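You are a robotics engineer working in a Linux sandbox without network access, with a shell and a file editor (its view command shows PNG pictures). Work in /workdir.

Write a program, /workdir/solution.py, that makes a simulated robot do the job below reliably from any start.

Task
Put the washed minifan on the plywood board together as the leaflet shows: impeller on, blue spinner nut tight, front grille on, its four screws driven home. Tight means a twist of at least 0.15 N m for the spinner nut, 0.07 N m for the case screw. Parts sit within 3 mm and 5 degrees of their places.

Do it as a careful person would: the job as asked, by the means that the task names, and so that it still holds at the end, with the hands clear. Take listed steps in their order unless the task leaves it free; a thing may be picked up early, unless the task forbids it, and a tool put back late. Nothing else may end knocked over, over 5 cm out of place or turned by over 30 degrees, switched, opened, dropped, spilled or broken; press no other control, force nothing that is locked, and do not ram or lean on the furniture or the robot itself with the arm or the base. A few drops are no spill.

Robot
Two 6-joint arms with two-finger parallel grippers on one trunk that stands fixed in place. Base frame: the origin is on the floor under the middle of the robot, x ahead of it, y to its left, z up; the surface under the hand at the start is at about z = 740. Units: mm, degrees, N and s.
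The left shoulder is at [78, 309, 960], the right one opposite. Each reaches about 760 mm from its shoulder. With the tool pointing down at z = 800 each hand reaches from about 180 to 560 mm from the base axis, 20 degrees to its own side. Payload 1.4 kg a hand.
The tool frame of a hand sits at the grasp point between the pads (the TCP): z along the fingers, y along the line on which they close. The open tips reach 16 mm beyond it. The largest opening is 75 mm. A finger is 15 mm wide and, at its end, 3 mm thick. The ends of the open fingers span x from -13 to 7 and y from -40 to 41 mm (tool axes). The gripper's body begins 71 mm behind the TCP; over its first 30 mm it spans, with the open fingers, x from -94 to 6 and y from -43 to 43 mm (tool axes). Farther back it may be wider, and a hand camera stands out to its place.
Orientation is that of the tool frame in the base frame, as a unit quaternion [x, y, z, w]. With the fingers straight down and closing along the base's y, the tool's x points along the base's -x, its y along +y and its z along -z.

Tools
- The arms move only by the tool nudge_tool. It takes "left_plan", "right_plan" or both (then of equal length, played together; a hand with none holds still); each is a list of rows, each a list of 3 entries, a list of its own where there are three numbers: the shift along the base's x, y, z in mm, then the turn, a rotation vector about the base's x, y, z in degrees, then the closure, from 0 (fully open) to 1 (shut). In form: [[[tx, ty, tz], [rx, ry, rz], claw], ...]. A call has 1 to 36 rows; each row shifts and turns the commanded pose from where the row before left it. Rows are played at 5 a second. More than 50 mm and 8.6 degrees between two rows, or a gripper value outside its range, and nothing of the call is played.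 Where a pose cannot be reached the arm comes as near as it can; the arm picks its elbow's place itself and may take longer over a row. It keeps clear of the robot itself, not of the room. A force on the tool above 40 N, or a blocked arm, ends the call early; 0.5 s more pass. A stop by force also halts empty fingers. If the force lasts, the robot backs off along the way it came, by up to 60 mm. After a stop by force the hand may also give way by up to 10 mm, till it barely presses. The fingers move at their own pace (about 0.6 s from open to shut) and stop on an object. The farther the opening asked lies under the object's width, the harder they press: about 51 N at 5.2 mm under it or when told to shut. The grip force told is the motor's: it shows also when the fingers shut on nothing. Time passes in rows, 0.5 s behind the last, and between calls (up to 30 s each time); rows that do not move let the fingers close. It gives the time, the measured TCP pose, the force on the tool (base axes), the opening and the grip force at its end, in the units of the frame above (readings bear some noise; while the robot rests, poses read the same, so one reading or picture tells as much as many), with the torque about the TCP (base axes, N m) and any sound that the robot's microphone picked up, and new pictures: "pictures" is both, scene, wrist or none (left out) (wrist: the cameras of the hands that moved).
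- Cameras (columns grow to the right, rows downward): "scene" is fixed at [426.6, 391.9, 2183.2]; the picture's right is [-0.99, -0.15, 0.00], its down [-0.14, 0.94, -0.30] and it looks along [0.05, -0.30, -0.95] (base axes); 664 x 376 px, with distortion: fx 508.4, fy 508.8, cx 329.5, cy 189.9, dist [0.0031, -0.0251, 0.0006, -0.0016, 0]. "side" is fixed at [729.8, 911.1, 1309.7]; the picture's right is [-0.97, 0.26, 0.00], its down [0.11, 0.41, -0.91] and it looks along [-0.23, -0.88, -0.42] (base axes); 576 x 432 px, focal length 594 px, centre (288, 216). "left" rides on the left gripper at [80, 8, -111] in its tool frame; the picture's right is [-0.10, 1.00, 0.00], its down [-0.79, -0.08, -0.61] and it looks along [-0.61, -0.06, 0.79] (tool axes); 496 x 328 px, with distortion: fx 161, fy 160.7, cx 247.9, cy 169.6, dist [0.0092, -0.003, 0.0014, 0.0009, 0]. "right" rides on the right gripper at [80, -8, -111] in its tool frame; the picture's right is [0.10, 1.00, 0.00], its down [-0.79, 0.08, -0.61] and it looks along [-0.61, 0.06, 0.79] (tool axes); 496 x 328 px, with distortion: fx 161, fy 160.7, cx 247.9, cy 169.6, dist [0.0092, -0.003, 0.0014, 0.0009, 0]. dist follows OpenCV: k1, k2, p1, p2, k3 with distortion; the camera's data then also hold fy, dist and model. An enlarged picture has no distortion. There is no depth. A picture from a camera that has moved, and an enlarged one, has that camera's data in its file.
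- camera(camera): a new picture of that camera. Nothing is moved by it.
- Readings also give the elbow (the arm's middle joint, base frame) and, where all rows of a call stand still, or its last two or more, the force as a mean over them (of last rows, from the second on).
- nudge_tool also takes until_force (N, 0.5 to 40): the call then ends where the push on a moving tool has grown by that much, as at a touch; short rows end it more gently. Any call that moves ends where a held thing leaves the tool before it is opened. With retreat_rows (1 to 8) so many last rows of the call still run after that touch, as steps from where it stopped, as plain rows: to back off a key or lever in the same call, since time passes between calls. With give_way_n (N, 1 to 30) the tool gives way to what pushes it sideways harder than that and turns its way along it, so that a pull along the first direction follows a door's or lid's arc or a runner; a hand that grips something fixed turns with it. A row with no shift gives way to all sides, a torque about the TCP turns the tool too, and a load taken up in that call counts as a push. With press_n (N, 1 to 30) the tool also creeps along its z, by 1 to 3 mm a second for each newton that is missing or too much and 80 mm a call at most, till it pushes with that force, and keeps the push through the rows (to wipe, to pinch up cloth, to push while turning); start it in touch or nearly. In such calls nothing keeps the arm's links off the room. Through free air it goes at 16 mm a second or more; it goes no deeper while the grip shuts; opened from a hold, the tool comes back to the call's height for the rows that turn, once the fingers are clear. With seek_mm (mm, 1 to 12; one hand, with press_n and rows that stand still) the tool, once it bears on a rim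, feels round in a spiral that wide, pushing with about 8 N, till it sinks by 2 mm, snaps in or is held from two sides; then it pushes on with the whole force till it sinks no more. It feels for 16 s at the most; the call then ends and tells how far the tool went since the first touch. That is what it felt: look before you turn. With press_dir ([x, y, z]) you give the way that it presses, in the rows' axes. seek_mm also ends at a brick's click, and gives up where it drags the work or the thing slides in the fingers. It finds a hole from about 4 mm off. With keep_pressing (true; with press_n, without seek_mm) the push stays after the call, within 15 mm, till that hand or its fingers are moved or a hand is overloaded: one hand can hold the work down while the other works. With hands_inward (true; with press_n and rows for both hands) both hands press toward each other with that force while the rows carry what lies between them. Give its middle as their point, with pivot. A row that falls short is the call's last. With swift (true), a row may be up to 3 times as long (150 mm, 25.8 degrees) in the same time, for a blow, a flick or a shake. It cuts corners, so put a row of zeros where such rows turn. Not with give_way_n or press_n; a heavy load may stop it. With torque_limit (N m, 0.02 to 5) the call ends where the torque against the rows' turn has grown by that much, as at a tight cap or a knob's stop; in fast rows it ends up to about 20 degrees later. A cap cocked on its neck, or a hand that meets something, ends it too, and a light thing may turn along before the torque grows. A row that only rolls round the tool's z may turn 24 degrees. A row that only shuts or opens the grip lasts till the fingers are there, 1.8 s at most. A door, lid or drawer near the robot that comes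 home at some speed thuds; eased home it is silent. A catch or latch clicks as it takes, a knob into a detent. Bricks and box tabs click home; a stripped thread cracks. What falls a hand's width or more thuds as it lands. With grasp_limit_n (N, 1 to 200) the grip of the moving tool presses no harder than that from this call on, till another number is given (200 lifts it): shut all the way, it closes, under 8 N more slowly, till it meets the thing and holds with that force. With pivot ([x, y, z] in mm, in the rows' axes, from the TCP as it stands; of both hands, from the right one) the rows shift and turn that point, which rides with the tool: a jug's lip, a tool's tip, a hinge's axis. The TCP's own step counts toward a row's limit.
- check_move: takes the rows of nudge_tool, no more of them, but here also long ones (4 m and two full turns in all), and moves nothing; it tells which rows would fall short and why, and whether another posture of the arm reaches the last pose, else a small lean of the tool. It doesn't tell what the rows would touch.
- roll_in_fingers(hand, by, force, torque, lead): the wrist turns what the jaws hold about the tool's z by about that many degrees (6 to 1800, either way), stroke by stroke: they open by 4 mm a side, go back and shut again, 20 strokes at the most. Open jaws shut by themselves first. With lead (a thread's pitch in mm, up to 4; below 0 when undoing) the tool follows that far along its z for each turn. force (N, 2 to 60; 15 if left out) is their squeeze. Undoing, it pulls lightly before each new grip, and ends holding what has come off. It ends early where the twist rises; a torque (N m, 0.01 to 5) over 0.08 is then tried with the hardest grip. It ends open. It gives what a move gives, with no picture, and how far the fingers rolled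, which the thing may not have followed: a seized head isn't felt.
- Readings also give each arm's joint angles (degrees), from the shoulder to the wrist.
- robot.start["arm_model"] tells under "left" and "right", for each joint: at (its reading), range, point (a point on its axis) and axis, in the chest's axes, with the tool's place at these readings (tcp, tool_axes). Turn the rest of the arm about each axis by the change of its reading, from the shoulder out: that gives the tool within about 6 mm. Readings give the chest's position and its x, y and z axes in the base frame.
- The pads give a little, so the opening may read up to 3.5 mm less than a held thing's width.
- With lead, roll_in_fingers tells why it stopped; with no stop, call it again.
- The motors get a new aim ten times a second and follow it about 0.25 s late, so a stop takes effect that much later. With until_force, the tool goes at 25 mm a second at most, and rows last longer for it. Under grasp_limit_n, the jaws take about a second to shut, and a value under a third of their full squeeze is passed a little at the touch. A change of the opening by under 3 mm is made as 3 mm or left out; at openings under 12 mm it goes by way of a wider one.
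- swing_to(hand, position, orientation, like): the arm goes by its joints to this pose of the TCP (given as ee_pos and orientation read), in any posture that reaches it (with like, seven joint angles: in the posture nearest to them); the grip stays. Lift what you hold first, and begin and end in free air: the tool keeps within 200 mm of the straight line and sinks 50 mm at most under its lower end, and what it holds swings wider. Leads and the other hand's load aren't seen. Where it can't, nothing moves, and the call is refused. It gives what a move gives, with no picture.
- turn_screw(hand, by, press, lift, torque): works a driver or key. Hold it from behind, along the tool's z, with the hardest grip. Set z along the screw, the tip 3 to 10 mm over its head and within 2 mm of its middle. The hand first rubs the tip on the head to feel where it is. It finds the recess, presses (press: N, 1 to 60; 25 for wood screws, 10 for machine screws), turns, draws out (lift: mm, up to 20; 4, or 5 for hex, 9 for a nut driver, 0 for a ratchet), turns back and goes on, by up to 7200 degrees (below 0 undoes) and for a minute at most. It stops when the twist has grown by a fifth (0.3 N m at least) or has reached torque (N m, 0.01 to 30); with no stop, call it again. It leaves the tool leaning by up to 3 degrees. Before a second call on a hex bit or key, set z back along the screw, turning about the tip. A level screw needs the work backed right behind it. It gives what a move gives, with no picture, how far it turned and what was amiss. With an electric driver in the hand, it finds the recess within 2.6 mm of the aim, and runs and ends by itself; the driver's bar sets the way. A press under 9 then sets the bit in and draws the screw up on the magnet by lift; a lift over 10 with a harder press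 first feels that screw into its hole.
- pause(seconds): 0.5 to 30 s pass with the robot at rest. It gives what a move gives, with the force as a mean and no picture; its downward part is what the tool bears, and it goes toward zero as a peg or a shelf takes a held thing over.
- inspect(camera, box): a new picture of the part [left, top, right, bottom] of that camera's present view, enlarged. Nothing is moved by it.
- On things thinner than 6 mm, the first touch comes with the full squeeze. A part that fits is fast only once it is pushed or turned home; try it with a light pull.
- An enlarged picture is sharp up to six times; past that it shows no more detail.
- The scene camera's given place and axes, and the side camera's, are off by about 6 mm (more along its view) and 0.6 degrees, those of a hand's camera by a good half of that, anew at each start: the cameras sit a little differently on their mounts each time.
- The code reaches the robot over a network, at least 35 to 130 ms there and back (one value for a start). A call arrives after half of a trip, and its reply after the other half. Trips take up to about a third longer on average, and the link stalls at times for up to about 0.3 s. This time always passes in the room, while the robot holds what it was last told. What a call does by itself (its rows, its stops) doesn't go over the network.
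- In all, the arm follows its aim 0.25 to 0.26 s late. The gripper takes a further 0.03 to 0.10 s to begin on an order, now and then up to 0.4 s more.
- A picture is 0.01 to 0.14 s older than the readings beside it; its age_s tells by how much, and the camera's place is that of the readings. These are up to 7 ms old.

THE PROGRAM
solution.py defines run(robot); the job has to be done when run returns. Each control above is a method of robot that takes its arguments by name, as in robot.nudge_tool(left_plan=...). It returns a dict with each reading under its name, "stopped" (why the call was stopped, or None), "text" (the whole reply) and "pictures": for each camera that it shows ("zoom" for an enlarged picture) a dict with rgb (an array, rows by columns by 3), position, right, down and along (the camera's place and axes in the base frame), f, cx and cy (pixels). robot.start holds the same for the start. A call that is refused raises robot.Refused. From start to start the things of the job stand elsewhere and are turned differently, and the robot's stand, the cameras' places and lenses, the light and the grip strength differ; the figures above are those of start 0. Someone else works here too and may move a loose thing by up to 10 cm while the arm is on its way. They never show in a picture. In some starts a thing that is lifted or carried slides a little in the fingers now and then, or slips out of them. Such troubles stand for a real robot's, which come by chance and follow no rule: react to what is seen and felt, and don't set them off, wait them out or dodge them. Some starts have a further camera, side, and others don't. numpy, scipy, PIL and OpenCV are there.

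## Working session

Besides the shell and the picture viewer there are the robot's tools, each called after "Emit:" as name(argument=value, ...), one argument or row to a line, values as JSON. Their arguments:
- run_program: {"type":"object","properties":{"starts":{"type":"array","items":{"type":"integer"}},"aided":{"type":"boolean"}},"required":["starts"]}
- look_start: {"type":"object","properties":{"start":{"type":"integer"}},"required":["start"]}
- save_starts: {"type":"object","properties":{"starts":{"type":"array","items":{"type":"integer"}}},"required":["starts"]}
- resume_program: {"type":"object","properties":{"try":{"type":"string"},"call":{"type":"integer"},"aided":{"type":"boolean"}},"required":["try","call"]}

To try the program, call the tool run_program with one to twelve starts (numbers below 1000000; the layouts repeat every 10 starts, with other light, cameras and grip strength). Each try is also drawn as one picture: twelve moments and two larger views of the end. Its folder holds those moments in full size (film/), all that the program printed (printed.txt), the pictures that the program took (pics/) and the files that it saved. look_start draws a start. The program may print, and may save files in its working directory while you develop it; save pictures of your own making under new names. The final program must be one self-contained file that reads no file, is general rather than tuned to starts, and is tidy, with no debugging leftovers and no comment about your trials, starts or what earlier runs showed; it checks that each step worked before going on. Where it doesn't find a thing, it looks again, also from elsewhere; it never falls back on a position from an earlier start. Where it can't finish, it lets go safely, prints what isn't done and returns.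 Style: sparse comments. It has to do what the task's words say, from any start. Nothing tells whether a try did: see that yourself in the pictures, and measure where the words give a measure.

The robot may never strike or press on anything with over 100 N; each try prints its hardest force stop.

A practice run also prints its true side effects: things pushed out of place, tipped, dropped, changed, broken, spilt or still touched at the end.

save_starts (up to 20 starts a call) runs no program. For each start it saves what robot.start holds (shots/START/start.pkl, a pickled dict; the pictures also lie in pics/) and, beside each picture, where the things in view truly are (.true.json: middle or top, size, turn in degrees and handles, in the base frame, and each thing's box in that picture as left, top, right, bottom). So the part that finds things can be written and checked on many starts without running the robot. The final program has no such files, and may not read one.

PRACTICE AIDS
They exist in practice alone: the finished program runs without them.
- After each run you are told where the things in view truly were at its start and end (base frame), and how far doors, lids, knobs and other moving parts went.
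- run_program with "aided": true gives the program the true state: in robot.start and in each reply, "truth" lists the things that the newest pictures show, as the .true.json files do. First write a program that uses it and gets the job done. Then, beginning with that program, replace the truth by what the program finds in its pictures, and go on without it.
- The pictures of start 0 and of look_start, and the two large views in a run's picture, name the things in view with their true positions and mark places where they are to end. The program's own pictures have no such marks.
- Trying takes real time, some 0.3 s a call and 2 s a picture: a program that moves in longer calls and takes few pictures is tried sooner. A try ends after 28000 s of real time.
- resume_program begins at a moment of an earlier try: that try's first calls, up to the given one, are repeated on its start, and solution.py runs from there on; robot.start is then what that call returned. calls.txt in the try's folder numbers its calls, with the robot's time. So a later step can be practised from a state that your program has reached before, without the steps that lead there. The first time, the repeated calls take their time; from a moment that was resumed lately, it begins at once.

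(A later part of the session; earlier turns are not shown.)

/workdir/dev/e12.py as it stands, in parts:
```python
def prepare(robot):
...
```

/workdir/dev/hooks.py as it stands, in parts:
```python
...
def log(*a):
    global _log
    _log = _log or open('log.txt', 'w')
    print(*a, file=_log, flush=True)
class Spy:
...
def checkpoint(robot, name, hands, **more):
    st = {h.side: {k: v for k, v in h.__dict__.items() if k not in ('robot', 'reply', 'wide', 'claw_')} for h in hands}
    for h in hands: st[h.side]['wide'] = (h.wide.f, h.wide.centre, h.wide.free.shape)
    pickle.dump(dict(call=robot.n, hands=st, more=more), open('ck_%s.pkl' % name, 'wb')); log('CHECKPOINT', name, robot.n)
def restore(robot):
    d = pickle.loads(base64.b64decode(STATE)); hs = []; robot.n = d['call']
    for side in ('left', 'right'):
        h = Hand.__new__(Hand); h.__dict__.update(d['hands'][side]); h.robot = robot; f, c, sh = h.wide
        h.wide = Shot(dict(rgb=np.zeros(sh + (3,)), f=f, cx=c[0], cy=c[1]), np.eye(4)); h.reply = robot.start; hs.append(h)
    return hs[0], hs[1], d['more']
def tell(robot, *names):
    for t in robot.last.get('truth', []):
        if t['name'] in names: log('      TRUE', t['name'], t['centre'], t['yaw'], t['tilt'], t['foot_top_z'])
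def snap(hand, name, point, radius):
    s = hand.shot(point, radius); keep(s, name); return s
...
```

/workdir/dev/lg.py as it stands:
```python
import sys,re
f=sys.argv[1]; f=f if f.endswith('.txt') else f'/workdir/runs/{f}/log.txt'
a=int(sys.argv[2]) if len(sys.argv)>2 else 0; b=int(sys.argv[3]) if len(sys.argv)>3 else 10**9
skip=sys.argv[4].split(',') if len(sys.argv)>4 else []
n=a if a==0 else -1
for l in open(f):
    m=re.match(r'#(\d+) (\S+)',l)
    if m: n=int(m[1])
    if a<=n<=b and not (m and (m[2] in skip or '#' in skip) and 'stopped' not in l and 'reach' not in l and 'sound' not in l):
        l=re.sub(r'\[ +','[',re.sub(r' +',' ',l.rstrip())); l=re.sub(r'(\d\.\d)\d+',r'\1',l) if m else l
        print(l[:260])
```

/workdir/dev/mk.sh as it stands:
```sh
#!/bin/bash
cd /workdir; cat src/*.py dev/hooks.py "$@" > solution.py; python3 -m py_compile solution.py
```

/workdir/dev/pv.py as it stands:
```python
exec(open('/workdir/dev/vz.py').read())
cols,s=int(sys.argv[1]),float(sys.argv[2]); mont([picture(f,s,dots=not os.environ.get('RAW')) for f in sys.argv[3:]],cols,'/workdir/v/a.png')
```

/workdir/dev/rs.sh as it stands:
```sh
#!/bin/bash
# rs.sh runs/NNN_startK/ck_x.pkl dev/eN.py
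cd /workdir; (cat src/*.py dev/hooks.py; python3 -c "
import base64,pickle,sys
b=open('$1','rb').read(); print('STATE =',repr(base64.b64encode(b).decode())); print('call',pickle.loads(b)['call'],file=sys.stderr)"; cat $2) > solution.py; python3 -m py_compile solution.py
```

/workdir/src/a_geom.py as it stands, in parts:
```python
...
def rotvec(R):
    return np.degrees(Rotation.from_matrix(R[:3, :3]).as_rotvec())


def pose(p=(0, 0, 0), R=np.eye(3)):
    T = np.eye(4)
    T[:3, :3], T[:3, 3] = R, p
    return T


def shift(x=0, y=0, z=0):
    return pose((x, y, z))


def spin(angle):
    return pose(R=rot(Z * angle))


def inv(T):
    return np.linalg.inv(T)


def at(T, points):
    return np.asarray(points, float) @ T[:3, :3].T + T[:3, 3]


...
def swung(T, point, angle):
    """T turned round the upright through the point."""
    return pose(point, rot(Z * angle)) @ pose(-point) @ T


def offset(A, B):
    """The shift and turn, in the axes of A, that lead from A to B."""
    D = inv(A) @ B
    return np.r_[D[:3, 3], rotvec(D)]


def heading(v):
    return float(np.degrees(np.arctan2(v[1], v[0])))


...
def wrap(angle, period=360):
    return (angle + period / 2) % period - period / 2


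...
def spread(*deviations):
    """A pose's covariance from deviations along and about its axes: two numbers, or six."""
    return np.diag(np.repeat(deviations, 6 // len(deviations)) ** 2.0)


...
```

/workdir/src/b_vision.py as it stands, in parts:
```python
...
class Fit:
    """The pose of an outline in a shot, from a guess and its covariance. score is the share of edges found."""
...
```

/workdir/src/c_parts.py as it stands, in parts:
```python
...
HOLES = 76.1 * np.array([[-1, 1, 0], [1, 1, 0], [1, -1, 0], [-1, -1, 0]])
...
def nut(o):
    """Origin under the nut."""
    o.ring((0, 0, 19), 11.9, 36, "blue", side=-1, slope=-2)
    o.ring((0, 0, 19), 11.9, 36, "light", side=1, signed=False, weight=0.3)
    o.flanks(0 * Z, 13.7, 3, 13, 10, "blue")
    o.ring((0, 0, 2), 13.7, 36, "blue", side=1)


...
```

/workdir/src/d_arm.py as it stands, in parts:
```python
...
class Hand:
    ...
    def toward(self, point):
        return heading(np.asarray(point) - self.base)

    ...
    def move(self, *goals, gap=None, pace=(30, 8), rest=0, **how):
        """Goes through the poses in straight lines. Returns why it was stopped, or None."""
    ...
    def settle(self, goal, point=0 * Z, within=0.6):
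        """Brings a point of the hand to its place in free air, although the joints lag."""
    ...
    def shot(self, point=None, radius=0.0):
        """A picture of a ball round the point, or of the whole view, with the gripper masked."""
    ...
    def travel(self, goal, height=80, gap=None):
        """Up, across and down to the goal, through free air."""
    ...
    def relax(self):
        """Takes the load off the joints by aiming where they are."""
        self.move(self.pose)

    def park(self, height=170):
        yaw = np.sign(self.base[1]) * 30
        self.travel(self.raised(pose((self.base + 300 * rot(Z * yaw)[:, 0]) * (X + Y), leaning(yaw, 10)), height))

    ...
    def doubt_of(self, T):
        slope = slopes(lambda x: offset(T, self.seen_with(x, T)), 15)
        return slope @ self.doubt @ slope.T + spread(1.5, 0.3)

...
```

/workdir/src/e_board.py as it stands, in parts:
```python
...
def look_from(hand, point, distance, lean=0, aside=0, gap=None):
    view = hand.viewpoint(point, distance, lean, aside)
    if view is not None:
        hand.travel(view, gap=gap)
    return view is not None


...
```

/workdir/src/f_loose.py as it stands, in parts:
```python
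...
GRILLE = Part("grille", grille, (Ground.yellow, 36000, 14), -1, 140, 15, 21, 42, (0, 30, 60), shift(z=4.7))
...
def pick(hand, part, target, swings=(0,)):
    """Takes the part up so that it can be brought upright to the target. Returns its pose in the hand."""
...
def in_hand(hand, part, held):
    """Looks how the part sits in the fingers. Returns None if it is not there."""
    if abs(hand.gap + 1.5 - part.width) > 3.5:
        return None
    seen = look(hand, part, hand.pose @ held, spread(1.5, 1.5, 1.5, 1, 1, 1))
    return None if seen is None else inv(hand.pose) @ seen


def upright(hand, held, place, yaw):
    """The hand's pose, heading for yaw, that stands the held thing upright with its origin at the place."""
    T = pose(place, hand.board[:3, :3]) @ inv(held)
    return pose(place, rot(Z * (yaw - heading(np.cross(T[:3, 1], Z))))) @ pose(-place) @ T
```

```bash
cd /workdir; python3 dev/lg.py 018_start2 85 130 travel,settle | cut -c1-170; python3 dev/lg.py 018_start2 130 999 '#' | cut -c1-150;  RAW=1 python3 dev/pv.py 3 0.75 runs/018_start2/nut_o*.pkl $(ls runs/018_start2/f*_nut.pkl | tail -1)
```

```text
 f002_nut score 0.82 n 89 off [0.91 -0.16 -0.08 -0.45 0.04 -0. ] 0.1s
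#87 pick t140.2 l at [-110.8 -145.1 -66.5] err [-1.3 -0.5 0.0] [0.3 0.3 -0.1] F [0. 1.1 0.9] M [0.0, 0.0, -0.0] gap 52.0 0.1
#89 pick t143.6 l at [-110.5 -143.3 -66.9] err [0.4 -0.4 -0.4] [-0.4 -0.2 0.1] F [0.3 0.3 4.6] M [0.0, 0.1, 0.0] gap 26.2 34.7
#90 pick t145.5 l at [-112.1 -143.0 -43.9] err [0.4 1.3 -2.3] [-0.2 -0.1 0.2] F [-2. 0.2 -1.5] M [-0.0, 0.0, 0.0] gap 26.2 35.2
held [5.39 0. 19.73] [43.81 -150.34 -9.77]
 f003_nut score 0.65 n 55 off [-0.06 -0.09 0.07 -0.04 0.1 -0. ] 0.1s
held [5.46 -0.04 19.63] [43.79 -150.24 -9.78]
 TRUE spinner nut [483.0, -28.0, 860.0] 41.0 1 [851.0, 870.0]
 f004_cage score 0.90 n 279 off [-1.91 0.91 1.48 -0.03 -0.16 0.12] 0.3s
seen True
 TRUE spinner nut [483.0, -25.0, 857.0] 42.0 0 [847.0, 866.0]
CHECKPOINT nut_over 98
#99 run t155.1 l at [-2.4 -4.0 23.3] err [-1.0 -0.1 -0.2] [0.3 -0.1 0.0] F [-0.7 0.5 0.5] M [0.0, -0.0, -0.0] gap 26.2 34.3
 z 2 [-0.23 -0.97 1.79]
#100 run t156.2 l at [-2.6 -3.0 21.4] err [-0.1 0.3 -0.1] [0.2 -0.2 0.0] F [4.5 -4.2 0.7] M [0.0, 0.0, 0.0] gap 26.2 34.8
 z 0 [-0.39 0.02 -0.09]
#101 run t157.2 l at [-1.6 -3.7 20.8] err [-0.5 -0.7 1.2] [0.1 -0.2 0.0] F [0.6 0.3 0.7] M [-0.0, 0.0, 0.0] gap 26.2 34.7
 z -2 [0.62 -0.64 -0.7 ]
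#102 run t158.4 l at [-1.7 -3.3 17.8] err [-0.1 -0.6 0.2] [0.1 -0.2 0.0] F [2.6 -3.3 0.4] M [-0.0, 0.0, -0.0] gap 26.2 34.5
 z -4 [0.58 -0.23 -3.69]
#103 run t159.6 l at [-2.2 -3.2 15.6 ] err [-0.1 -0.1 -0.0] [-0.0 -0.2 0.1] F [0. -0.4 -0.2] M [-0.0, -0.0, 0.0] gap 26.2 34.5
 z -6 [0.09 -0.13 -5.99]
#104 run t160.8 l at [-2.0 -3.0 14.3 ] err [0. -0.3 0.6] [-0.1 -0.2 -0. ] F [1.2 -3. 3.7] M [0.1, 0.1, 0.0] gap 26.2 34.6
 z -8 [0.35 0.01 -7.28]
 TRUE fan impeller [483.0, -26.0, 815.0] -51.0 0 [800.0, 830.0]
 TRUE spinner nut [483.0, -26.0, 845.0] 42.0 0 [835.0, 854.0]
#106 run t164.0 l at [-4.0 -0.4 13.6] err [-0.5 -1.1 2.3] [-0.2 -0.0 0.3] F [-4.6 2. 0. ] M [0.0, -0.1, 0.0] gap 26.2 34.7
 turned [1.07 -0.79 -7.95]
#107 relax t164.8 l at [-3.7 -0.5 13.9] err [-0.1 -0.3 0.3] [0. -0. -0.] F [-3.3 1. -2.1] M [-0.0, -0.0, 0.0] gap 26.2 34.2
#108 run t166.4 l at [-3.5 -0.8 14.0] err [-0.3 -0.6 0.4] [0. -0.0 -0.1] F [-1.5 1.3 -0.1] M [0.0, -0.0, -0.0] gap 36.0 0.0
 f005_nut score 0.58 n 90 off [1.84 -1.43 -0.61 -0.21 0.28 0. ] 0.1s
 TRUE fan impeller [483.0, -25.0, 815.0] -52.0 0 [800.0, 830.0]
 TRUE spinner nut [483.0, -25.0, 845.0] -48.0 0 [835.0, 854.0]
 nut [1.84 -1.43 -7.89]
#110 run t169.7 l at [-2.1 -2.9 14.9] err [0.1 -0.1 0.5] [-0.1 -0.2 -0.1] F [-4.9 4.2 0.3] M [0.0, 0.0, -0.0] gap 36.0 0.1
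#111 run t171.9 l at [-0.6 -1.9 14.9] err [1.4 -1.4 0.6] [-0.3 -0.1 -0.1] F [-0.8 2. 0.4] M [0.0, -0.0, 0.0] gap 26.9 32.9
#112 run t174.9 l at [-2.2 -0.4 13.9] err [-0.1 -2.9 1.9] [-1.1 -0.1 0.4] F [-4.6 2.3 1. ] M [0.0, 0.0, 0.0] gap 26.9 33.0
 turned [3.23 -0.87 -7.58]
#113 relax t175.8 l at [-1.6 -0.2 14.8] err [0.3 -0.5 0.9] [-0.0 0.2 -0.0] F [2. -2. 2.6] M [0.0, -0.0, 0.0] gap 26.9 33.9
#114 run t177.0 l at [-1.8 -0.0 14.3] err [0.5 -0.2 0.4] [-0.0 0.2 0.0] F [-1. 1.8 -0.6] M [0.0, -0.0, 0.0] gap 35.9 0.0
 f006_nut score 0.70 n 90 off [0.75 -0.55 -0.81 0.09 0.54 -0. ] 0.1s
 TRUE fan impeller [483.0, -26.0, 815.0] -52.0 0 [800.0, 830.0]
 TRUE spinner nut [483.0, -26.0, 844.0] -138.0 0 [835.0, 854.0]
 nut [0.75 -0.55 -7.41]
#116 run t180.2 l at [-2.1 -2.6 14.9] err [0.4 -0.0 -0.0] [0.1 0.0 -0.1] F [-4.6 3.3 0. ] M [-0.0, 0.0, -0.0] gap 35.9 0.1
#117 run t182.2 l at [-0.7 -1.9 14.8] err [1.4 -1.2 -0.1] [-0.2 -0.0 0.0] F [-2. 1.8 0. ] M [-0.0, 0.0, 0.0] gap 26.0 32.0
#118 run t185.2 l at [-2.2 -0.4 13.8] err [-0.1 -2.9 1.9] [-0.7 0.0 0.2] F [-3.8 2.8 -0.1] M [-0.1, 0.0, 0.0] gap 26.0 31.9
 turned [3.08 -0.91 -7.74]
#119 relax t186.1 l at [-1.9 -0.6 14.2] err [-0.1 -0.3 0.4] [-0.1 0.1 0.0] F [-4. 1.7 0.9] M [0.0, -0.2, 0.0] gap 26.0 32.4
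#120 run t187.5 l at [-1.3 -0.9 14.5] err [-0.3 -0.9 0.7] [-0.1 0.1 0.0] F [-0.9 0.7 -0.4] M [-0.0, 0.0, -0.0] gap 36.0 0.1
 f007_nut score 0.54 n 90 off [1.97 -1.37 -1.33 -0.01 0.43 0. ] 0.1s
 TRUE fan impeller [483.0, -26.0, 815.0] -52.0 0 [800.0, 830.0]
 TRUE spinner nut [483.0, -26.0, 844.0] 133.0 0 [835.0, 854.0]
#122 run t190.7 l at [-2.0 -2.2 15.1] err [0.8 -0.1 0.2] [-0.2 -0.0 -0.2] F [-2.9 2.3 0.4] M [-0.0, 0.0, -0.0] gap 36.0 0.0
#123 run t192.7 l at [-0.0 -1.9 14.9] err [1.6 -1.9 -0.0] [-0.4 -0.4 -0.0] F [-0.6 0.8 -0.5] M [0.0, 0.0, -0.0] gap 26.9 33.9
#124 run t195.8 l at [-1.9 -0. 13.8] err [0.3 -3.0 1.9 ] [-0.9 0.0 0.4] F [-5.3 2. 0.6] M [-0.0, 0.0, 0.0] gap 26.9 33.5
 turned [3.38 -0.44 -7.71]
#125 relax t196.6 l at [-1.1 -0.0 14.3] err [0.1 -0.8 0.5] [-0.0 0.2 -0.0] F [-4.8 2.2 0.6] M [-0.0, -0.1, 0.0] gap 26.9 33.4
#126 run t197.8 l at [-1.4 0.2 14.2] err [0.4 -0.5 0.4] [-0.0 0.1 0.1] F [-2.3 1.3 0.2] M [0.0, -0.0, 0.0] gap 35.9 0.1
 f008_nut score 0.73 n 90 off [0.73 -0.22 -1.38 0.34 0.83 -0. ] 0.1s
 TRUE fan impeller [484.0, -26.0, 815.0] -52.0 0 [800.0, 830.0]
 TRUE spinner nut [484.0, -26.0, 844.0] 43.0 0 [834.0, 853.0]
 nut [0.73 -0.22 -8.04]
#128 run t201.0 l at [-1.4 -1.4 15.9 ] err [1.7 -0.5 0.9] [-0.0 -0.2 -0.1] F [-0.2 0.7 1. ] M [0.0, 0.0, -0.0] gap 35.9 0.1
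#130 run t203.8 l at [-0.9 -3.3 14.1] err [0.0 -1.4 -0.7] [-0.1 0.1 0. ] F [-2.5 2.2 0.2] M [-0.1, -0.1, -0.0] gap 26.2 32.6
 turned [2.1 -1.46 -9.04]
 f009_nut score 0.51 n 90 off [2.42 -1.85 -1.04 0.04 0.39 0. ] 0.1s
 TRUE fan impeller [483.0, -25.0, 815.0] -52.0 0 [800.0, 830.0]
 TRUE spinner nut [483.0, -26.0, 844.0] -46.0 0 [834.0, 853.0]
 turned [2.74 -0.94 -8.93]
 f010_nut score 0.71 n 90 off [1.35 -1.52 -0.03 0.23 0.82 -0. ] 0.1s
 TRUE fan impeller [483.0, -26.0, 815.0] -52.0 0 [800.0, 830.0]
 TRUE spinner nut [483.0, -26.0, 843.0] -135.0 0 [834.0, 853.0]
 nut [1.35 -1.52 -8.14]
 turned [2.68 -0.75 -8.35]
 f011_nut score 0.55 n 90 off [1.77 -1.03 -1.51 0.56 0.29 0. ] 0.1s
 TRUE fan impeller [483.0, -25.0, 815.0] -52.0 0 [800.0, 830.0]
 TRUE spinner nut [483.0, -25.0, 843.0] 135.0 0 [834.0, 853.0]
 nut [1.77 -1.03 -8.82]
 turned [1.09 -0.58 -9.7 ]
 f012_nut score 0.71 n 90 off [0.63 -1.32 0.18 0.08 0.73 0. ] 0.1s
 TRUE fan impeller [483.0, -25.0, 815.0] -52.0 0 [800.0, 830.0]
 TRUE spinner nut [483.0, -26.0, 843.0] 46.0 0 [834.0, 853.0]
 nut [0.63 -1.32 -8.45]
CHECKPOINT nut_8 158
```

View /workdir/v/a.png

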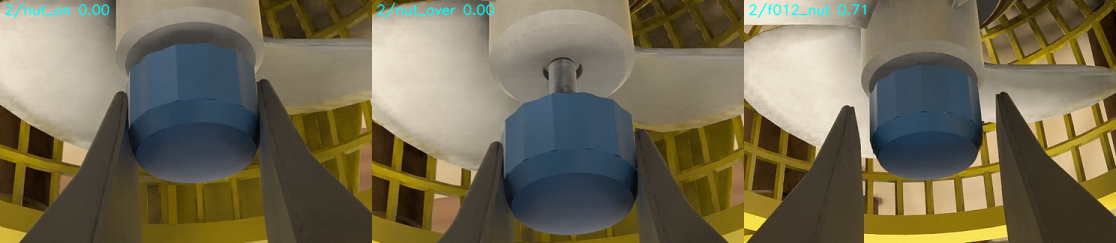

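```bash
cd /workdir && sed -i 's/o.ring((0, 0, 19), 11.9,/o.ring((0, 0, 19), 11.7,/; s/o.flanks(0 \* Z, 13.7, 3, 13/o.flanks(0 * Z, 13.5, 3, 13/; s/o.ring((0, 0, 2), 13.7, 36/o.ring((0, 0, 2.2), 13.5, 36/' src/c_parts.py && cat > dev/e14.py <<'EOF'
def run(robot):
    robot=Spy(robot); L,R,more=restore(robot); h=L; home,held,seen,yaw=(more[k] for k in('home','held','seen','yaw'))
    where=lambda: at(inv(seen)@h.pose,held[:3,3]); c=seen[:3,3]; z=-9
    for k in range(20):
        T=upright(h,held,at(seen,z*Z),yaw); z-=.25
        h.move(gap=0,rest=1)
        st=h.move(*[swung(T,c,-a) for a in np.arange(7.5,91,7.5)],torque_limit=0.15); a=-wrap(heading(h.pose[:3,1])-heading(T[:3,1])); log('  turned',a,where())
        if st:
            h.move(rest=3); snap(h,'nut_t%d'%k,at(h.board,0*Z),25); tell(robot,'spinner nut','fan impeller')
            checkpoint(robot,'nut_stop',(L,R),held=held,seen=seen,home=home,yaw=yaw)
            for b in range(3,40,3):
                h.move(swung(T,c,-a-b),rest=2); log('  turned',-wrap(heading(h.pose[:3,1])-heading(T[:3,1])),'cmd',a+b,h.reply['left_moment'])
                if abs(h.reply['left_moment'][2])>.9: break
            snap(h,'nut_u%d'%k,at(h.board,0*Z),25); tell(robot,'spinner nut','fan impeller')
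            break
        h.move(gap=38,rest=1)
        h.move(*[swung(T,c,-a) for a in np.arange(75,-1,-15)],pace=(50,20),swift=True)
        if k%4==3: snap(h,'nut_k%d'%k,at(h.board,0*Z),25); tell(robot,'spinner nut','fan impeller')
EOF
sed -i "s/l = re.sub(r'(\\\\d/&/" dev/lg.py; dev/rs.sh runs/018_start2/ck_nut_8.pkl dev/e14.py
```

```text
call 158
```

Emit:
resume_program(
  try="018_start2",
  call=158,
  aided=true,
)

```text
start 2: the program ran to its end; ended at 387 s after 81 calls; force stops 0; side effects: wf impeller is still touched; wf spinner is still touched; picture: runs/019_start2/film.png
truly, at the start (base frame, mm): fan impeller middle [661.0, -109.0, 769.0], turned -76.0 degrees; front grille middle [480.0, 321.0, 773.0], turned -76.0 degrees; spinner nut middle [377.0, 149.0, 763.0], turned -9.0 degrees; case screw middle [458.0, -122.0, 773.0], turned -76.0 degrees; case screw middle [517.0, -154.0, 773.0], turned -76.0 degrees; case screw middle [469.0, -166.0, 773.0], turned -76.0 degrees; cross screwdriver middle [615.0, -238.0, 769.0], turned 14.0 degrees; motor cage middle [547.0, 80.0, 797.0], turned -76.0 degrees; fan board middle [539.0, 78.0, 780.0], turned -76.0 degrees
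truly, at the end (base frame, mm): fan impeller middle [483.0, -25.0, 815.0], turned 70.0 degrees; front grille middle [427.0, 218.0, 773.0], turned -77.0 degrees; spinner nut middle [483.0, -25.0, 839.0], turned 33.0 degrees; case screw middle [450.0, -214.0, 773.0], turned -77.0 degrees; case screw middle [402.0, -225.0, 773.0], turned -77.0 degrees; case screw middle [461.0, -258.0, 773.0], turned -77.0 degrees; case screw middle [412.0, -269.0, 773.0], turned -77.0 degrees; motor cage middle [491.0, -24.0, 798.0], turned -77.0 degrees; fan board middle [483.0, -26.0, 780.0], turned -77.0 degrees; cross screwdriver middle [558.0, -342.0, 769.0], turned 14.0 degrees; fan leaflet middle [824.0, 102.0, 873.0], turned -80.0 degrees
```

```bash
cd /workdir; grep -v "^#" runs/019_start2/log.txt | cut -c1-120 | tr -s ' ' | paste -sd' ' | fold -w 4000; python3 dev/lg.py 019_start2 200 999 | grep "^#" | cut -c1-200 | tail -22; tail -3 runs/019_start2/calls.txt
```

```text
 turned 89.10171662724645 [ 1.66 -1.37 -9.53]  turned 89.30098942342475 [ 2. -1.4 -10.1]  turned 89.33741004236575 [ 2.03 -1.25 -11.11]  turned 89.6567934224312 [ 2.76 -1.01 -10.71]  TRUE fan impeller [483.0, -25.0, 815.0] -52.0 0 [800.0, 830.0]  TRUE spinner nut [483.0, -25.0, 842.0] 47.0 0 [833.0, 852.0]  turned 89.14574746909275 [ 2.49 -0.9 -10.49]  turned 89.41794409519517 [ 2.82 -1.03 -10.79]  turned 89.3405299825466 [ 3.05 -0.26 -11.11]  turned 89.656776846162 [ 3.25 -0.62 -12.61]  TRUE fan impeller [483.0, -25.0, 815.0] -90.0 0 [800.0, 830.0]  TRUE spinner nut [483.0, -25.0, 841.0] 47.0 0 [832.0, 851.0]  turned 89.67642305100877 [ 3.9 -0.6 -12.82]  turned 89.51841420931967 [ 3.03 -0.8 -12.11]  turned 89.41792332488774 [ 3.96 -0.07 -13.2 ]  turned 89.50156514078847 [ 3.69 -0.32 -12.5 ]  TRUE fan impeller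 [484.0, -25.0, 815.0] 151.0 0 [800.0, 830.0]  TRUE spinner nut [484.0, -25.0, 840.0] 46.0 0 [831.0, 850.0]  turned 89.39818994342892 [ 3.06 -0.24 -12.6 ]  turned 89.67639376978431 [ 4.26 -0.38 -13.22]  turned 89.75747165133228 [ 3.77 0.15 -13.09]  turned 81.45207606092002 [ 4.97 -0.36 -12.42]  TRUE fan impeller [484.0, -25.0, 815.0] 70.0 0 [800.0, 830.0]  TRUE spinner nut [484.0, -26.0, 839.0] 57.0 0 [830.0, 849.0] CHECKPOINT nut_stop 225  turned 83.98484647380737 cmd 84.45207606092002 [-0.1, 0.15, 0.01]  turned 86.9017913677699 cmd 87.45207606092002 [-0.01, 0.05, -0.01]  turned 89.65173011607106 cmd 90.45207606092002 [0.04, -0.11, 0.09]  turned 92.8891746610997 cmd 93.45207606092002 [0.05, -0.05, 0.09]  turned 96.00595244045097 cmd 96.45207606092002 [-0.03, -0.04, 0.06]  turned 98.75695938393457 cmd 99.45207606092002 [0.02, -0.03, 0.06]  turned 101.49016057944816 cmd 102.45207606092002 [0.08, 0.2, 0.07]  turned 104.46778540082984 cmd 105.45207606092002 [0.13, 0.02, 0.17]  turned 107.38441688412888 cmd 108.45207606092002 [0.02, 0.15, 0.11]  turned 109.80707211415567 cmd 111.45207606092002 [0.06, 0.23, 0.2]  turned 113.13177398224951 cmd 114.45207606092002 [-0.14, -0.1, 0.32]  turned 116.14598241631141 cmd 117.45207606092002 [0.07, 0.32, 0.17]  turned 119.07425633308192 cmd 120.45207606092002 [0.0, 0.23, 0.15]  TRUE fan impeller [483.0, -25.0, 815.0] 70.0 0 [800.0, 830.0]  TRUE spinner nut [483.0, -25.0, 839.0] 33.0 0 [830.0, 849.0]
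#216 run t353.4 l at [-0.7 0.1 8.9] err [0.8 -4.2 -0.4] [-1.2 0.1 0.4 ] F [-2. 0.7 -0.5] M [-0.0, 0.0, 0.0] gap 37.9 0.1
#217 run t355.2 l at [-1.0 -1.1 8.7 ] err [2.0 -0.7 -0.6] [0.1 -0.4 0.0] F [0.2 0.1 -0.1] M [-0.0, 0.0, -0.0] gap 37.9 0.1
#218 run t356.6 l at [-0.4 -0.8 8.2] err [2.5 -1.2 -1.1] [0.0 -0.8 0.3] F [1.8 -0.5 2.9] M [-0.1, 0.0, -0.0] gap 26.2 30.4
#219 run t361.2 l at [-1.6 0.6 8.4] err [1.0 -3.2 -0.6] [-1.3 -0.0 0.2] F [-3.7 0. -0.8] M [-0.0, -0.1, 0.0] gap 26.2 30.6
#220 run t362.3 l at [-4.4 1.3 7.7] err [1.1 -0.3 -1.3] [-0.6 -0.1 0.4] F [-0.5 0.8 0.5] M [-0.0, 0.0, -0.0] gap 38.1 0.0
#221 run t364.2 l at [-1.3 -0.5 7.9] err [2.6 -0.3 -1.2] [0.3 -0.7 0.2 ] F [-4. 3.9 -0.4] M [-0.0, 0.0, -0.0] gap 38.1 0.0
#222 run t365.4 l at [-0.6 -0.0 8.0] err [3.2 -0.9 -1.1] [-0. -0.9 0.2] F [-1.7 1.4 0. ] M [0.0, 0.0, 0.0] gap 27.0 31.1
#223 run t369.8 l at [-0.6 -0.3 9.1] err [0. 0. 0.] [-0. 0. 0.] F [4.2 -1.8 3.1] M [0.0, 0.0, -0.0] gap 26.9 30.4 stopped in row 12 (left hand): the torque grew by the amount asked; the commanded pose
#224 run t371.0 l at [-0.6 -0.4 8.8 ] err [-0.1 0. -0.3] [0.0 0.0 -0.1] F [1.5 -0.6 2.9] M [-0.0, -0.0, -0.0] gap 26.7 35.0
#226 run t372.3 l at [-1.4 -0.1 8.4] err [0.6 -3.6 -0.4] [-0.8 0.2 0.4] F [-2.3 1. 0.4] M [-0.1, 0.1, 0.0] gap 26.7 35.0
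#227 run t373.5 l at [-1.7 -0.1 8.4] err [0.4 -3.4 -0.3] [-0.9 0.2 0.5] F [2. -2.4 2.4] M [-0.0, 0.0, -0.0] gap 26.7 34.7
#228 run t374.8 l at [-1.6 -0.1 8.5] err [0.3 -3.4 -0.3] [-0.7 0.2 0.8] F [-3.4 1.3 0.5] M [0.0, -0.1, 0.0] gap 26.7 34.2
#229 run t376.0 l at [-1.4 -0.1 8.3] err [0.1 -3.6 -0.4] [-0.6 0.2 0.5] F [-1.8 -0.5 0.4] M [0.0, -0.0, 0.0] gap 26.5 34.0
#230 run t377.2 l at [-1.7 -0.2 8.3] err [-0.1 -3.4 -0.4] [-0.6 0.4 0.4] F [-4.2 0.5 0.8] M [-0.0, -0.0, 0.0] gap 26.4 32.4
#231 run t378.4 l at [-1.6 -0.3 8.4] err [-0.3 -3.5 -0.4] [-0.6 0.1 0.7 ] F [-3.4 0. 0. ] M [0.0, -0.0, 0.0] gap 26.2 31.5
#232 run t379.6 l at [-1.7 -0.5 8.3] err [-0.7 -3.5 -0.5] [-0.9 0.0 0.9] F [-2.5 -0.9 0.2] M [0.0, 0.2, 0.0] gap 26.2 32.5
#233 run t380.9 l at [-1.5 -0.6 8.7] err [-0.9 -3.6 -0.1] [-0.8 0.3 0.9] F [0.1 -2.8 0.5] M [0.1, 0.0, 0.1] gap 26.2 32.1
#234 run t382.1 l at [-1.4 -0.7 8.6] err [-1.1 -3.8 -0.1] [-0.5 0.3 1.0] F [-2.4 0.1 -1.3] M [0.0, 0.1, 0.1] gap 26.2 31.9
#235 run t383.3 l at [-1.4 -0.8 8.7] err [-1.4 -3.7 -0.1] [-0.5 0.3 1.6] F [-2. -0.7 -0.3] M [0.0, 0.2, 0.2] gap 26.2 32.0
#236 run t384.5 l at [-1.6 -0.7 8.6] err [-1.5 -3.4 -0.2] [-0.3 0.5 1.3] F [-3.1 -1.1 -2.4] M [-0.1, -0.1, 0.3] gap 26.2 31.3
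#237 run t385.7 l at [-1.7 -1.0 9.0] err [0.9 -3.8 -2.7] [-0.7 -0.1 1.3 ] F [2.1 -2.2 -1.5] M [0.0, 0.3, 0.1] gap 26.0 30.8
#238 run t386.9 l at [-3.0 -1.8 8.7] err [2.7 -4.7 -2.2] [-1.2 -0.5 1.3] F [-1.7 -1.2 -3.7] M [0.0, 0.2, 0.1] gap 26.0 30.3
237 385.7 s nudge_tool
238 386.9 s nudge_tool
239 387.1 s inspect
```

```bash
cd /workdir && python3 - <<'EOF'
import re
for f in ('src/e_board.py','src/f_loose.py'):
    s=open(f).read()
    s=re.sub(r'move\(gap=([^)]*?\)?), rest=\d',r'move(gap=\1, rest=1',s)
    open(f,'w').write(s)
s=open('dev/e12.py').read()
open('dev/prep.py','w').write(s[:s.index('def run')])
EOF
grep -n "move(gap" src/*.py; cat > dev/e15.py <<'EOF'
def run(robot):
    robot=Spy(robot); L,R,home=prepare(robot); h=L
    held=pick(h,GRILLE,h.board); log('held',held[:3,3],rotvec(held)); tell(robot,'front grille')
    def over(z):
        return min((h.board@shift(z=z)@spin(a)@inv(held) for a in (0,90,180,270)),key=lambda T:abs(wrap(heading(np.cross(T[:3,1],Z))-h.toward(h.board[:3,3]))))
    h.travel(over(30),110)
    held=in_hand(h,GRILLE,held); log('held',held[:3,3],rotvec(held)); tell(robot,'front grille')
    h.settle(over(8),held[:3,3]); snap(h,'g_over',at(h.board,0*Z),140)
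    checkpoint(robot,'g_over',(L,R),held=held,home=home)
    for z in range(6,-7,-3):
        h.move(over(z),pace=(1,2)); log('   z',z,offset(h.board,h.pose@held))
    snap(h,'g_on',at(h.board,0*Z),140); tell(robot,'front grille','motor cage')
    h.relax(); h.move(gap=66,rest=1); h.move(shift(z=40)@h.pose,pace=(10,4))
    for v in ((270,0,0),(270,30,0),(270,45,30)):
        look_from(h,h.board[:3,3],*v); s=h.shot(h.board[:3,3],150)
        g=Fit(s,grille,h.board,h.doubt_of(h.board)+spread(1,1)); p=Fit(s,posts,g.pose,spread(1,1,1,.2,.2,1)); tell(robot,'front grille','motor cage')
    for k,hole in enumerate(HOLES):
        if look_from(h,at(h.board,hole),150,0): snap(h,'g_hole%d'%k,at(h.board,hole+5*Z),15)
    h.park(); checkpoint(robot,'grille',(L,R),home=home)
EOF
dev/mk.sh dev/prep.py dev/e15.py
```

```text
src/e_board.py:130:        hand.move(gap=0, rest=1, grasp_limit_n=200)
src/e_board.py:133:        hand.move(gap=38, rest=1)
src/e_board.py:146:    hand.move(gap=38, rest=1)
src/f_loose.py:78:        hand.move(gap=0, rest=1, grasp_limit_n=35)
src/f_loose.py:83:        hand.move(gap=min(part.width + 24, OPEN), rest=1)
```

Emit:
run_program(
  starts=[0,2,4,3,7,9],
  aided=true,
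)

```text
start 0: the program ran to its end; ended at 132 s after 92 calls; force stops 0; side effects: none; picture: runs/020_start0/film.png
truly, at the start (base frame, mm): fan impeller middle [490.0, -245.0, 769.0], turned -139.0 degrees; front grille middle [790.0, 112.0, 773.0], turned -139.0 degrees; spinner nut middle [606.0, 134.0, 763.0], turned -139.0 degrees; case screw middle [386.0, -70.0, 773.0], turned -139.0 degrees; case screw middle [384.0, -138.0, 773.0], turned -139.0 degrees; case screw middle [352.0, -100.0, 773.0], turned -139.0 degrees; cross screwdriver middle [353.0, -263.0, 769.0], turned -49.0 degrees; motor cage middle [606.0, -58.0, 797.0], turned -139.0 degrees; fan board middle [600.0, -51.0, 780.0], turned -139.0 degrees; perfume box middle [140.0, -479.0, 758.0], turned -142.0 degrees; hair oil box middle [196.0, -543.0, 757.0], turned -137.0 degrees
truly, at the end (base frame, mm): fan impeller middle [409.0, -281.0, 769.0], turned -136.0 degrees; front grille middle [509.0, -82.0, 854.0], turned -137.0 degrees; spinner nut middle [506.0, 104.0, 763.0], turned -137.0 degrees; case screw middle [295.0, -111.0, 773.0], turned -137.0 degrees; case screw middle [297.0, -178.0, 773.0], turned -137.0 degrees; case screw middle [262.0, -142.0, 773.0], turned -137.0 degrees; cross screwdriver middle [272.0, -305.0, 769.0], turned -46.0 degrees; hair oil box middle [196.0, -543.0, 757.0], turned -137.0 degrees; serum box middle [251.0, -608.0, 755.0], turned -136.0 degrees; perfume box middle [140.0, -479.0, 758.0], turned -142.0 degrees; mascara box middle [307.0, -672.0, 751.0], turned -134.0 degrees; night cream box middle [105.0, -621.0, 760.0], turned -132.0 degrees; powder box middle [160.0, -686.0, 751.0], turned -145.0 degrees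; soap box middle [49.0, -557.0, 754.0], turned -135.0 degrees; lipstick box middle [215.0, -750.0, 752.0], turned -143.0 degrees

start 2: the program ran to its end; ended at 156 s after 108 calls; force stops 0; side effects: none; picture: runs/020_start2/film.png
truly, at the start (base frame, mm): fan impeller middle [661.0, -109.0, 769.0], turned -76.0 degrees; front grille middle [480.0, 321.0, 773.0], turned -76.0 degrees; spinner nut middle [377.0, 149.0, 763.0], turned -9.0 degrees; case screw middle [458.0, -122.0, 773.0], turned -76.0 degrees; case screw middle [517.0, -154.0, 773.0], turned -76.0 degrees; case screw middle [469.0, -166.0, 773.0], turned -76.0 degrees; cross screwdriver middle [615.0, -238.0, 769.0], turned 14.0 degrees; motor cage middle [547.0, 80.0, 797.0], turned -76.0 degrees; fan board middle [539.0, 78.0, 780.0], turned -76.0 degrees
truly, at the end (base frame, mm): fan impeller middle [605.0, -213.0, 769.0], turned -76.0 degrees; front grille middle [483.0, -27.0, 854.0], turned -77.0 degrees; spinner nut middle [322.0, 46.0, 763.0], turned -10.0 degrees; case screw middle [449.0, -215.0, 773.0], turned -77.0 degrees; case screw middle [401.0, -226.0, 773.0], turned -77.0 degrees; case screw middle [459.0, -259.0, 773.0], turned -77.0 degrees; case screw middle [411.0, -270.0, 773.0], turned -77.0 degrees; cross screwdriver middle [557.0, -344.0, 769.0], turned 14.0 degrees

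start 4: the program ran to its end; ended at 129 s after 93 calls; force stops 0; side effects: none; picture: runs/020_start4/film.png
truly, at the start (base frame, mm): fan impeller middle [525.0, -180.0, 769.0], turned -135.0 degrees; front grille middle [796.0, 199.0, 773.0], turned -135.0 degrees; spinner nut middle [618.0, 223.0, 763.0], turned -77.0 degrees; case screw middle [443.0, -50.0, 773.0], turned -135.0 degrees; case screw middle [407.0, -14.0, 773.0], turned -135.0 degrees; case screw middle [411.0, -82.0, 773.0], turned -135.0 degrees; case screw middle [376.0, -46.0, 773.0], turned -135.0 degrees; cross screwdriver middle [390.0, -209.0, 769.0], turned -45.0 degrees; perfume box middle [195.0, -441.0, 758.0], turned -138.0 degrees; motor cage middle [626.0, 16.0, 797.0], turned -135.0 degrees; hair oil box middle [255.0, -501.0, 757.0], turned -133.0 degrees
truly, at the end (base frame, mm): fan impeller middle [389.0, -208.0, 769.0], turned -135.0 degrees; front grille middle [485.0, -9.0, 854.0], turned -135.0 degrees; spinner nut middle [487.0, 195.0, 763.0], turned -78.0 degrees; case screw middle [307.0, -77.0, 773.0], turned -135.0 degrees; hair oil box middle [255.0, -501.0, 757.0], turned -133.0 degrees; serum box middle [316.0, -561.0, 755.0], turned -132.0 degrees; perfume box middle [195.0, -441.0, 758.0], turned -138.0 degrees; mascara box middle [376.0, -620.0, 751.0], turned -130.0 degrees; night cream box middle [171.0, -586.0, 760.0], turned -128.0 degrees; powder box middle [231.0, -646.0, 751.0], turned -141.0 degrees; cross screwdriver middle [254.0, -236.0, 769.0], turned -45.0 degrees; soap box middle [110.0, -526.0, 754.0], turned -131.0 degrees; lipstick box middle [291.0, -706.0, 752.0], turned -139.0 degrees

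start 3: the program ran to its end; ended at 144 s after 94 calls; force stops 0; side effects: none; picture: runs/020_start3/film.png
truly, at the start (base frame, mm): fan impeller middle [656.0, -106.0, 769.0], turned -95.0 degrees; front grille middle [625.0, 359.0, 773.0], turned -95.0 degrees; spinner nut middle [477.0, 247.0, 763.0], turned -95.0 degrees; case screw middle [510.0, -57.0, 773.0], turned -95.0 degrees; case screw middle [460.0, -52.0, 773.0], turned -95.0 degrees; case screw middle [506.0, -102.0, 773.0], turned -95.0 degrees; case screw middle [456.0, -97.0, 773.0], turned -95.0 degrees; perfume box middle [566.0, -517.0, 758.0], turned -98.0 degrees; cross screwdriver middle [570.0, -214.0, 769.0], turned -5.0 degrees
truly, at the end (base frame, mm): fan impeller middle [553.0, -251.0, 769.0], turned -92.0 degrees; front grille middle [488.0, -40.0, 854.0], turned -93.0 degrees; spinner nut middle [357.0, 93.0, 763.0], turned -93.0 degrees; case screw middle [403.0, -210.0, 773.0], turned -93.0 degrees; case screw middle [353.0, -208.0, 773.0], turned -93.0 degrees; case screw middle [400.0, -255.0, 773.0], turned -93.0 degrees; case screw middle [350.0, -252.0, 773.0], turned -93.0 degrees; cross screwdriver middle [470.0, -364.0, 769.0], turned -3.0 degrees; perfume box middle [566.0, -517.0, 758.0], turned -98.0 degrees; soap box middle [555.0, -636.0, 754.0], turned -91.0 degrees; hair oil box middle [651.0, -525.0, 757.0], turned -93.0 degrees

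start 7: the program ran to its end; ended at 130 s after 93 calls; force stops 0; side effects: none; picture: runs/020_start7/film.png
truly, at the start (base frame, mm): fan impeller middle [614.0, -230.0, 769.0], turned -101.0 degrees; front grille middle [630.0, 236.0, 773.0], turned -101.0 degrees; spinner nut middle [465.0, 151.0, 763.0], turned -26.0 degrees; case screw middle [474.0, -167.0, 773.0], turned -101.0 degrees; case screw middle [425.0, -157.0, 773.0], turned -101.0 degrees; case screw middle [465.0, -211.0, 773.0], turned -101.0 degrees; case screw middle [416.0, -201.0, 773.0], turned -101.0 degrees; cross screwdriver middle [518.0, -328.0, 769.0], turned -11.0 degrees; motor cage middle [590.0, -11.0, 797.0], turned -101.0 degrees; fan board middle [581.0, -10.0, 780.0], turned -101.0 degrees
truly, at the end (base frame, mm): fan impeller middle [528.0, -293.0, 769.0], turned -102.0 degrees; front grille middle [497.0, -72.0, 854.0], turned -102.0 degrees; spinner nut middle [384.0, 90.0, 763.0], turned -27.0 degrees; case screw middle [387.0, -228.0, 773.0], turned -102.0 degrees; case screw middle [338.0, -217.0, 773.0], turned -102.0 degrees; case screw middle [378.0, -272.0, 773.0], turned -102.0 degrees; case screw middle [329.0, -261.0, 773.0], turned -102.0 degrees; cross screwdriver middle [430.0, -390.0, 769.0], turned -12.0 degrees; perfume box middle [484.0, -630.0, 758.0], turned -104.0 degrees; hair oil box middle [567.0, -646.0, 757.0], turned -99.0 degrees; soap box middle [460.0, -747.0, 754.0], turned -97.0 degrees

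start 9: the program ran to its end; ended at 133 s after 92 calls; force stops 0; side effects: none; picture: runs/020_start9/film.png
truly, at the start (base frame, mm): fan impeller middle [668.0, -205.0, 769.0], turned -99.0 degrees; front grille middle [664.0, 261.0, 773.0], turned -99.0 degrees; spinner nut middle [510.0, 159.0, 763.0], turned -99.0 degrees; case screw middle [525.0, -147.0, 773.0], turned -99.0 degrees; case screw middle [475.0, -139.0, 773.0], turned -99.0 degrees; case screw middle [518.0, -192.0, 773.0], turned -99.0 degrees; case screw middle [468.0, -184.0, 773.0], turned -99.0 degrees; perfume box middle [554.0, -609.0, 758.0], turned -102.0 degrees; cross screwdriver middle [576.0, -307.0, 769.0], turned -9.0 degrees
truly, at the end (base frame, mm): fan impeller middle [566.0, -311.0, 769.0], turned -98.0 degrees; front grille middle [521.0, -93.0, 854.0], turned -98.0 degrees; spinner nut middle [402.0, 50.0, 763.0], turned -98.0 degrees; case screw middle [421.0, -256.0, 773.0], turned -98.0 degrees; case screw middle [372.0, -249.0, 773.0], turned -98.0 degrees; case screw middle [415.0, -300.0, 773.0], turned -98.0 degrees; case screw middle [365.0, -293.0, 773.0], turned -98.0 degrees; cross screwdriver middle [475.0, -415.0, 769.0], turned -8.0 degrees; perfume box middle [554.0, -609.0, 758.0], turned -102.0 degrees; soap box middle [535.0, -728.0, 754.0], turned -95.0 degrees; hair oil box middle [638.0, -622.0, 757.0], turned -97.0 degrees
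```

```bash
cd /workdir; for s in 0 2 3 4 7 9; do echo == $s; sed -n '/CHECKPOINT ready/,$p' runs/020_start$s/log.txt | grep -v "^#" | grep "_grille\|_posts\|z 0\|z -6\|g_over" | tr -s ' ' | cut -c1-90 ; done;  python3 dev/pv.py 4 0.6 $(ls runs/020_start2/f*_grille.pkl | tail -6) runs/020_start2/g_o*.pkl; cp v/a.png v/b.png; RAW=1 python3 dev/pv.py 4 0.55 runs/020_start{2,0,7}/g_hole*.pkl
```

```text
== 0
 f018_grille score 0.88 n 359 off [-6.83 0.85 1.43 -0.24 0.22 -0.23] 0.2s
 f019_grille score 0.64 n 362 off [-5.46 4.07 1.5 -0.14 0.35 -2.43] 0.2s
 f020_grille score 0.64 n 360 off [-2.69 6.28 1.52 0.07 0.37 2.14] 0.2s
 f021_grille score 0.84 n 278 off [-0.2 -0.85 1.3 0.04 0.25 0.22] 0.1s
 f022_grille score 0.66 n 250 off [ 0.13 -0.6 0.29 -0.15 -0.02 -0.07] 0.1s
CHECKPOINT g_over 61
 z 0 [-0.02 -0.55 1.82 0.32 -0.02 -0.07]
 z -6 [ 0.31 -0.21 -0.13 0.34 0.2 0.12]
 f023_grille score 0.86 n 353 off [-0.94 1.3 0.67 0.17 0.01 -0.09] 0.1s
 f024_posts score 0.93 n 22 off [ 0.81 -0.77 0.04 -0.02 -0.02 0.07] 0.1s
 f025_grille score 0.87 n 353 off [-0.93 1.03 -0.25 0.1 -0.02 -0.06] 0.1s
 f026_posts score 0.93 n 22 off [ 0.84 -0.73 0.07 -0.02 -0.02 0.14] 0.1s
 f027_grille score 0.76 n 331 off [-0.33 -0.05 1. -0.15 -0.17 0.02] 0.1s
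 f028_posts score 0.87 n 28 off [ 0.61 -0.42 -0.13 -0. -0.03 0.08] 0.1s
== 2
 f018_grille score 0.89 n 431 off [-3.71 4.93 1.19 -0.06 0.26 -0.34] 0.2s
 f019_grille score 0.62 n 426 off [ -0.74 6.14 1.28 0.19 0.26 -15.19] 0.2s
 f020_grille score 0.59 n 422 off [2.41 5.74 1.33 0.24 0.05 1.84] 0.2s
 f021_grille score 0.90 n 270 off [-0.2 0.76 0.49 0.04 -0.1 0.01] 0.3s
 f022_grille score 0.89 n 429 off [-4.72 3.98 1.31 -0.05 0.12 0.03] 0.2s
 f023_grille score 0.63 n 425 off [ -2.1 5.86 1.41 0.06 0.07 -14.79] 0.2s
 f024_grille score 0.59 n 426 off [ 1.1 6.14 1.51 0.05 -0.01 2.17] 0.2s
 f025_grille score 0.89 n 271 off [-0.59 0.44 0.54 0.02 0.12 0.13] 0.1s
 f026_grille score 0.83 n 250 off [-0.01 -0.15 -0.06 -0.01 -0.13 0.03] 0.1s
CHECKPOINT g_over 77
 z 0 [-0.41 -0.29 0.97 -0.13 0.12 0.01]
 z -6 [-0.41 -0.39 -0.38 0.19 -0. 0.02]
 f027_grille score 0.89 n 368 off [-0.7 0.55 0.61 0.11 -0.1 0.07] 0.1s
 f028_posts score 0.98 n 13 off [-0.09 -0.21 -0.01 -0.01 0.01 -0.14] 0.1s
 f029_grille score 0.88 n 341 off [ 0.01 0.67 1.12 -0. -0.03 0.13] 0.1s
 f030_posts score 0.89 n 23 off [ 0.27 0.04 -0.01 0. -0.01 -0.03] 0.1s
 f031_grille score 0.83 n 323 off [-0.58 0.92 1.15 0.06 -0.04 0.33] 0.1s
 f032_posts score 0.83 n 21 off [-0.02 0.01 -0.02 0.01 0.01 -0.06] 0.1s
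== 3
 f021_grille score 0.88 n 429 off [-1.26 -1.95 0.54 -0.19 0.02 -0.28] 0.2s
 f022_grille score 0.62 n 422 off [ -2.11 -1.03 0.67 -0.08 0.14 -14.87] 0.2s
 f023_grille score 0.59 n 424 off [-2.19 0.19 0.42 0.08 -0.02 1.83] 0.2s
 f024_grille score 0.91 n 288 off [-1.5 0.97 0.59 -0.04 0.18 0.25] 0.1s
 f025_grille score 0.87 n 279 off [ 0.09 0.23 0.2 0.05 0.02 -0.22] 0.1s
CHECKPOINT g_over 63
 z 0 [-0.05 2.2 5.68 0.91 -0.17 0.09]
 z -6 [-2.74 2.16 0.74 0.94 0.34 -0.01]
 f026_grille score 0.89 n 348 off [-0.51 1.41 0.62 -0.07 0.09 0.2 ] 0.1s
 f027_posts score 0.84 n 15 off [ 0.05 -0.81 0.05 -0.04 -0.01 -0.29] 0.1s
 f028_grille score 0.89 n 340 off [-0.99 1.6 0.98 -0.07 0.17 0.23] 0.1s
 f029_posts score 0.84 n 15 off [ 0.17 -0.65 0.03 -0.03 -0.01 -0.36] 0.1s
 f030_grille score 0.81 n 322 off [ 0.15 1.01 0.96 -0.15 -0.01 0.32] 0.1s
 f031_posts score 0.99 n 23 off [-0.1 -0.68 0.11 -0.02 -0. -0.39] 0.1s
== 4
 f015_grille score 0.90 n 375 off [-5.34 -1.53 2.59 -0.14 0.35 -0.27] 0.2s
 f016_grille score 0.65 n 376 off [-5.37 1.29 2.71 0.04 0.35 -3.2 ] 0.2s
 f017_grille score 0.63 n 377 off [-4.05 3.74 2.81 0.21 0.33 2.06] 0.2s
 f018_grille score 0.89 n 263 off [-0.23 -0.06 0.56 -0.05 0.16 0.06] 0.1s
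 f019_grille score 0.78 n 255 off [-0.34 0.47 0.97 0.07 0.15 -0.01] 0.1s
CHECKPOINT g_over 62
 z 0 [-0.24 0.34 1.01 -0.13 0.02 0.04]
 z -6 [ 0.25 1.78 -0.65 0.41 -0.24 0.24]
 f020_grille score 0.87 n 379 off [ 1.63 0.74 -0.1 0.14 -0.12 -0.27] 0.1s
 f021_posts score 0.73 n 24 off [-0.56 -1.41 0.04 -0.05 0.03 0.12] 0.1s
 f022_grille score 0.84 n 351 off [ 1.75 2.02 0.56 0.07 0.05 -0.2 ] 0.1s
 f023_posts score 0.94 n 24 off [-0.59 -1.26 0.02 -0.05 0.03 0.06] 0.1s
 f024_grille score 0.83 n 332 off [ 2.02 1.55 1.13 -0.12 -0.19 0.14] 0.1s
 f025_posts score 0.87 n 27 off [-0.68 -0.93 -0.09 -0.04 0.03 0.12] 0.1s
== 7
 f018_grille score 0.87 n 425 off [-2.16 -0.77 -1.05 -0.29 0.16 -0.29] 0.2s
 f019_grille score 0.63 n 429 off [ -2.29 0.46 -1.06 -0.17 0.31 -14.76] 0.4s
 f020_grille score 0.59 n 428 off [-1.71 1.55 -1.07 0.06 0.23 1.46] 0.2s
 f021_grille score 0.89 n 247 off [-1.09 -0.66 0.69 -0.2 0.31 0.36] 0.1s
 f022_grille score 0.79 n 246 off [-0.08 -0.54 0.59 0.1 0.06 -0.03] 0.1s
CHECKPOINT g_over 62
 z 0 [-1. -0.97 1.44 0.14 0. -0.01]
 z -6 [-1.49 -0.48 -0.24 0.47 0.11 0.13]
 f023_grille score 0.85 n 349 off [-1.27 0.16 -0.39 -0.16 0.17 -0.05] 0.1s
 f024_posts score 0.76 n 15 off [ 0.07 0.06 0.05 -0.01 -0.01 0.18] 0.1s
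 f025_grille score 0.84 n 337 off [-0.7 0.26 0.51 0.04 0.06 -0.09] 0.1s
 f026_posts score 0.77 n 15 off [ 0.09 0.06 0.07 -0.01 -0.01 0.21] 0.1s
 f027_grille score 0.75 n 320 off [ 0.08 -1.44 1.53 -0.25 0.16 0.09] 0.1s
 f028_posts score 0.91 n 21 off [ 0.12 0.01 -0.05 0. 0.01 -0.01] 0.1s
== 9
 f018_grille score 0.87 n 423 off [ 0.07 0.76 0.06 -0.17 0.12 -0.4 ] 0.2s
 f019_grille score 0.59 n 422 off [ 0.47 0.66 0.12 -0.16 0.16 -15.44] 0.2s
 f020_grille score 0.59 n 419 off [ 0.87 0.38 -0.07 0.01 0.14 1.86] 0.2s
 f021_grille score 0.90 n 253 off [-1.56 1.03 0.96 -0.06 0.27 0.29] 0.1s
 f022_grille score 0.72 n 246 off [ 0.11 0.16 0.56 -0.11 -0.05 0.05] 0.1s
CHECKPOINT g_over 64
 z 0 [-1.51 0.47 2.21 0.15 -0.07 0.1 ]
 z -6 [-2.1 1.77 0.05 0.67 -0.01 -0.01]
 f023_grille score 0.84 n 338 off [-1.47 0.23 0.64 0.03 0.08 0.06] 0.1s
 f024_posts score 0.83 n 14 off [ 0.36 -0.36 0.14 -0.02 -0.03 -0. ] 0.1s
 f025_grille score 0.84 n 340 off [-1.35 0.03 0.44 -0.07 0.08 0.05] 0.1s
 f026_posts score 0.82 n 14 off [ 0.35 -0.33 0.14 -0.02 -0.02 0.02] 0.1s
 f027_grille score 0.77 n 320 off [-0.61 0.67 1.45 -0.12 -0.02 0.11] 0.1s
 f028_posts score 0.97 n 24 off [ 0.23 -0.37 0.13 -0.02 -0.01 -0.03] 0.1s
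```

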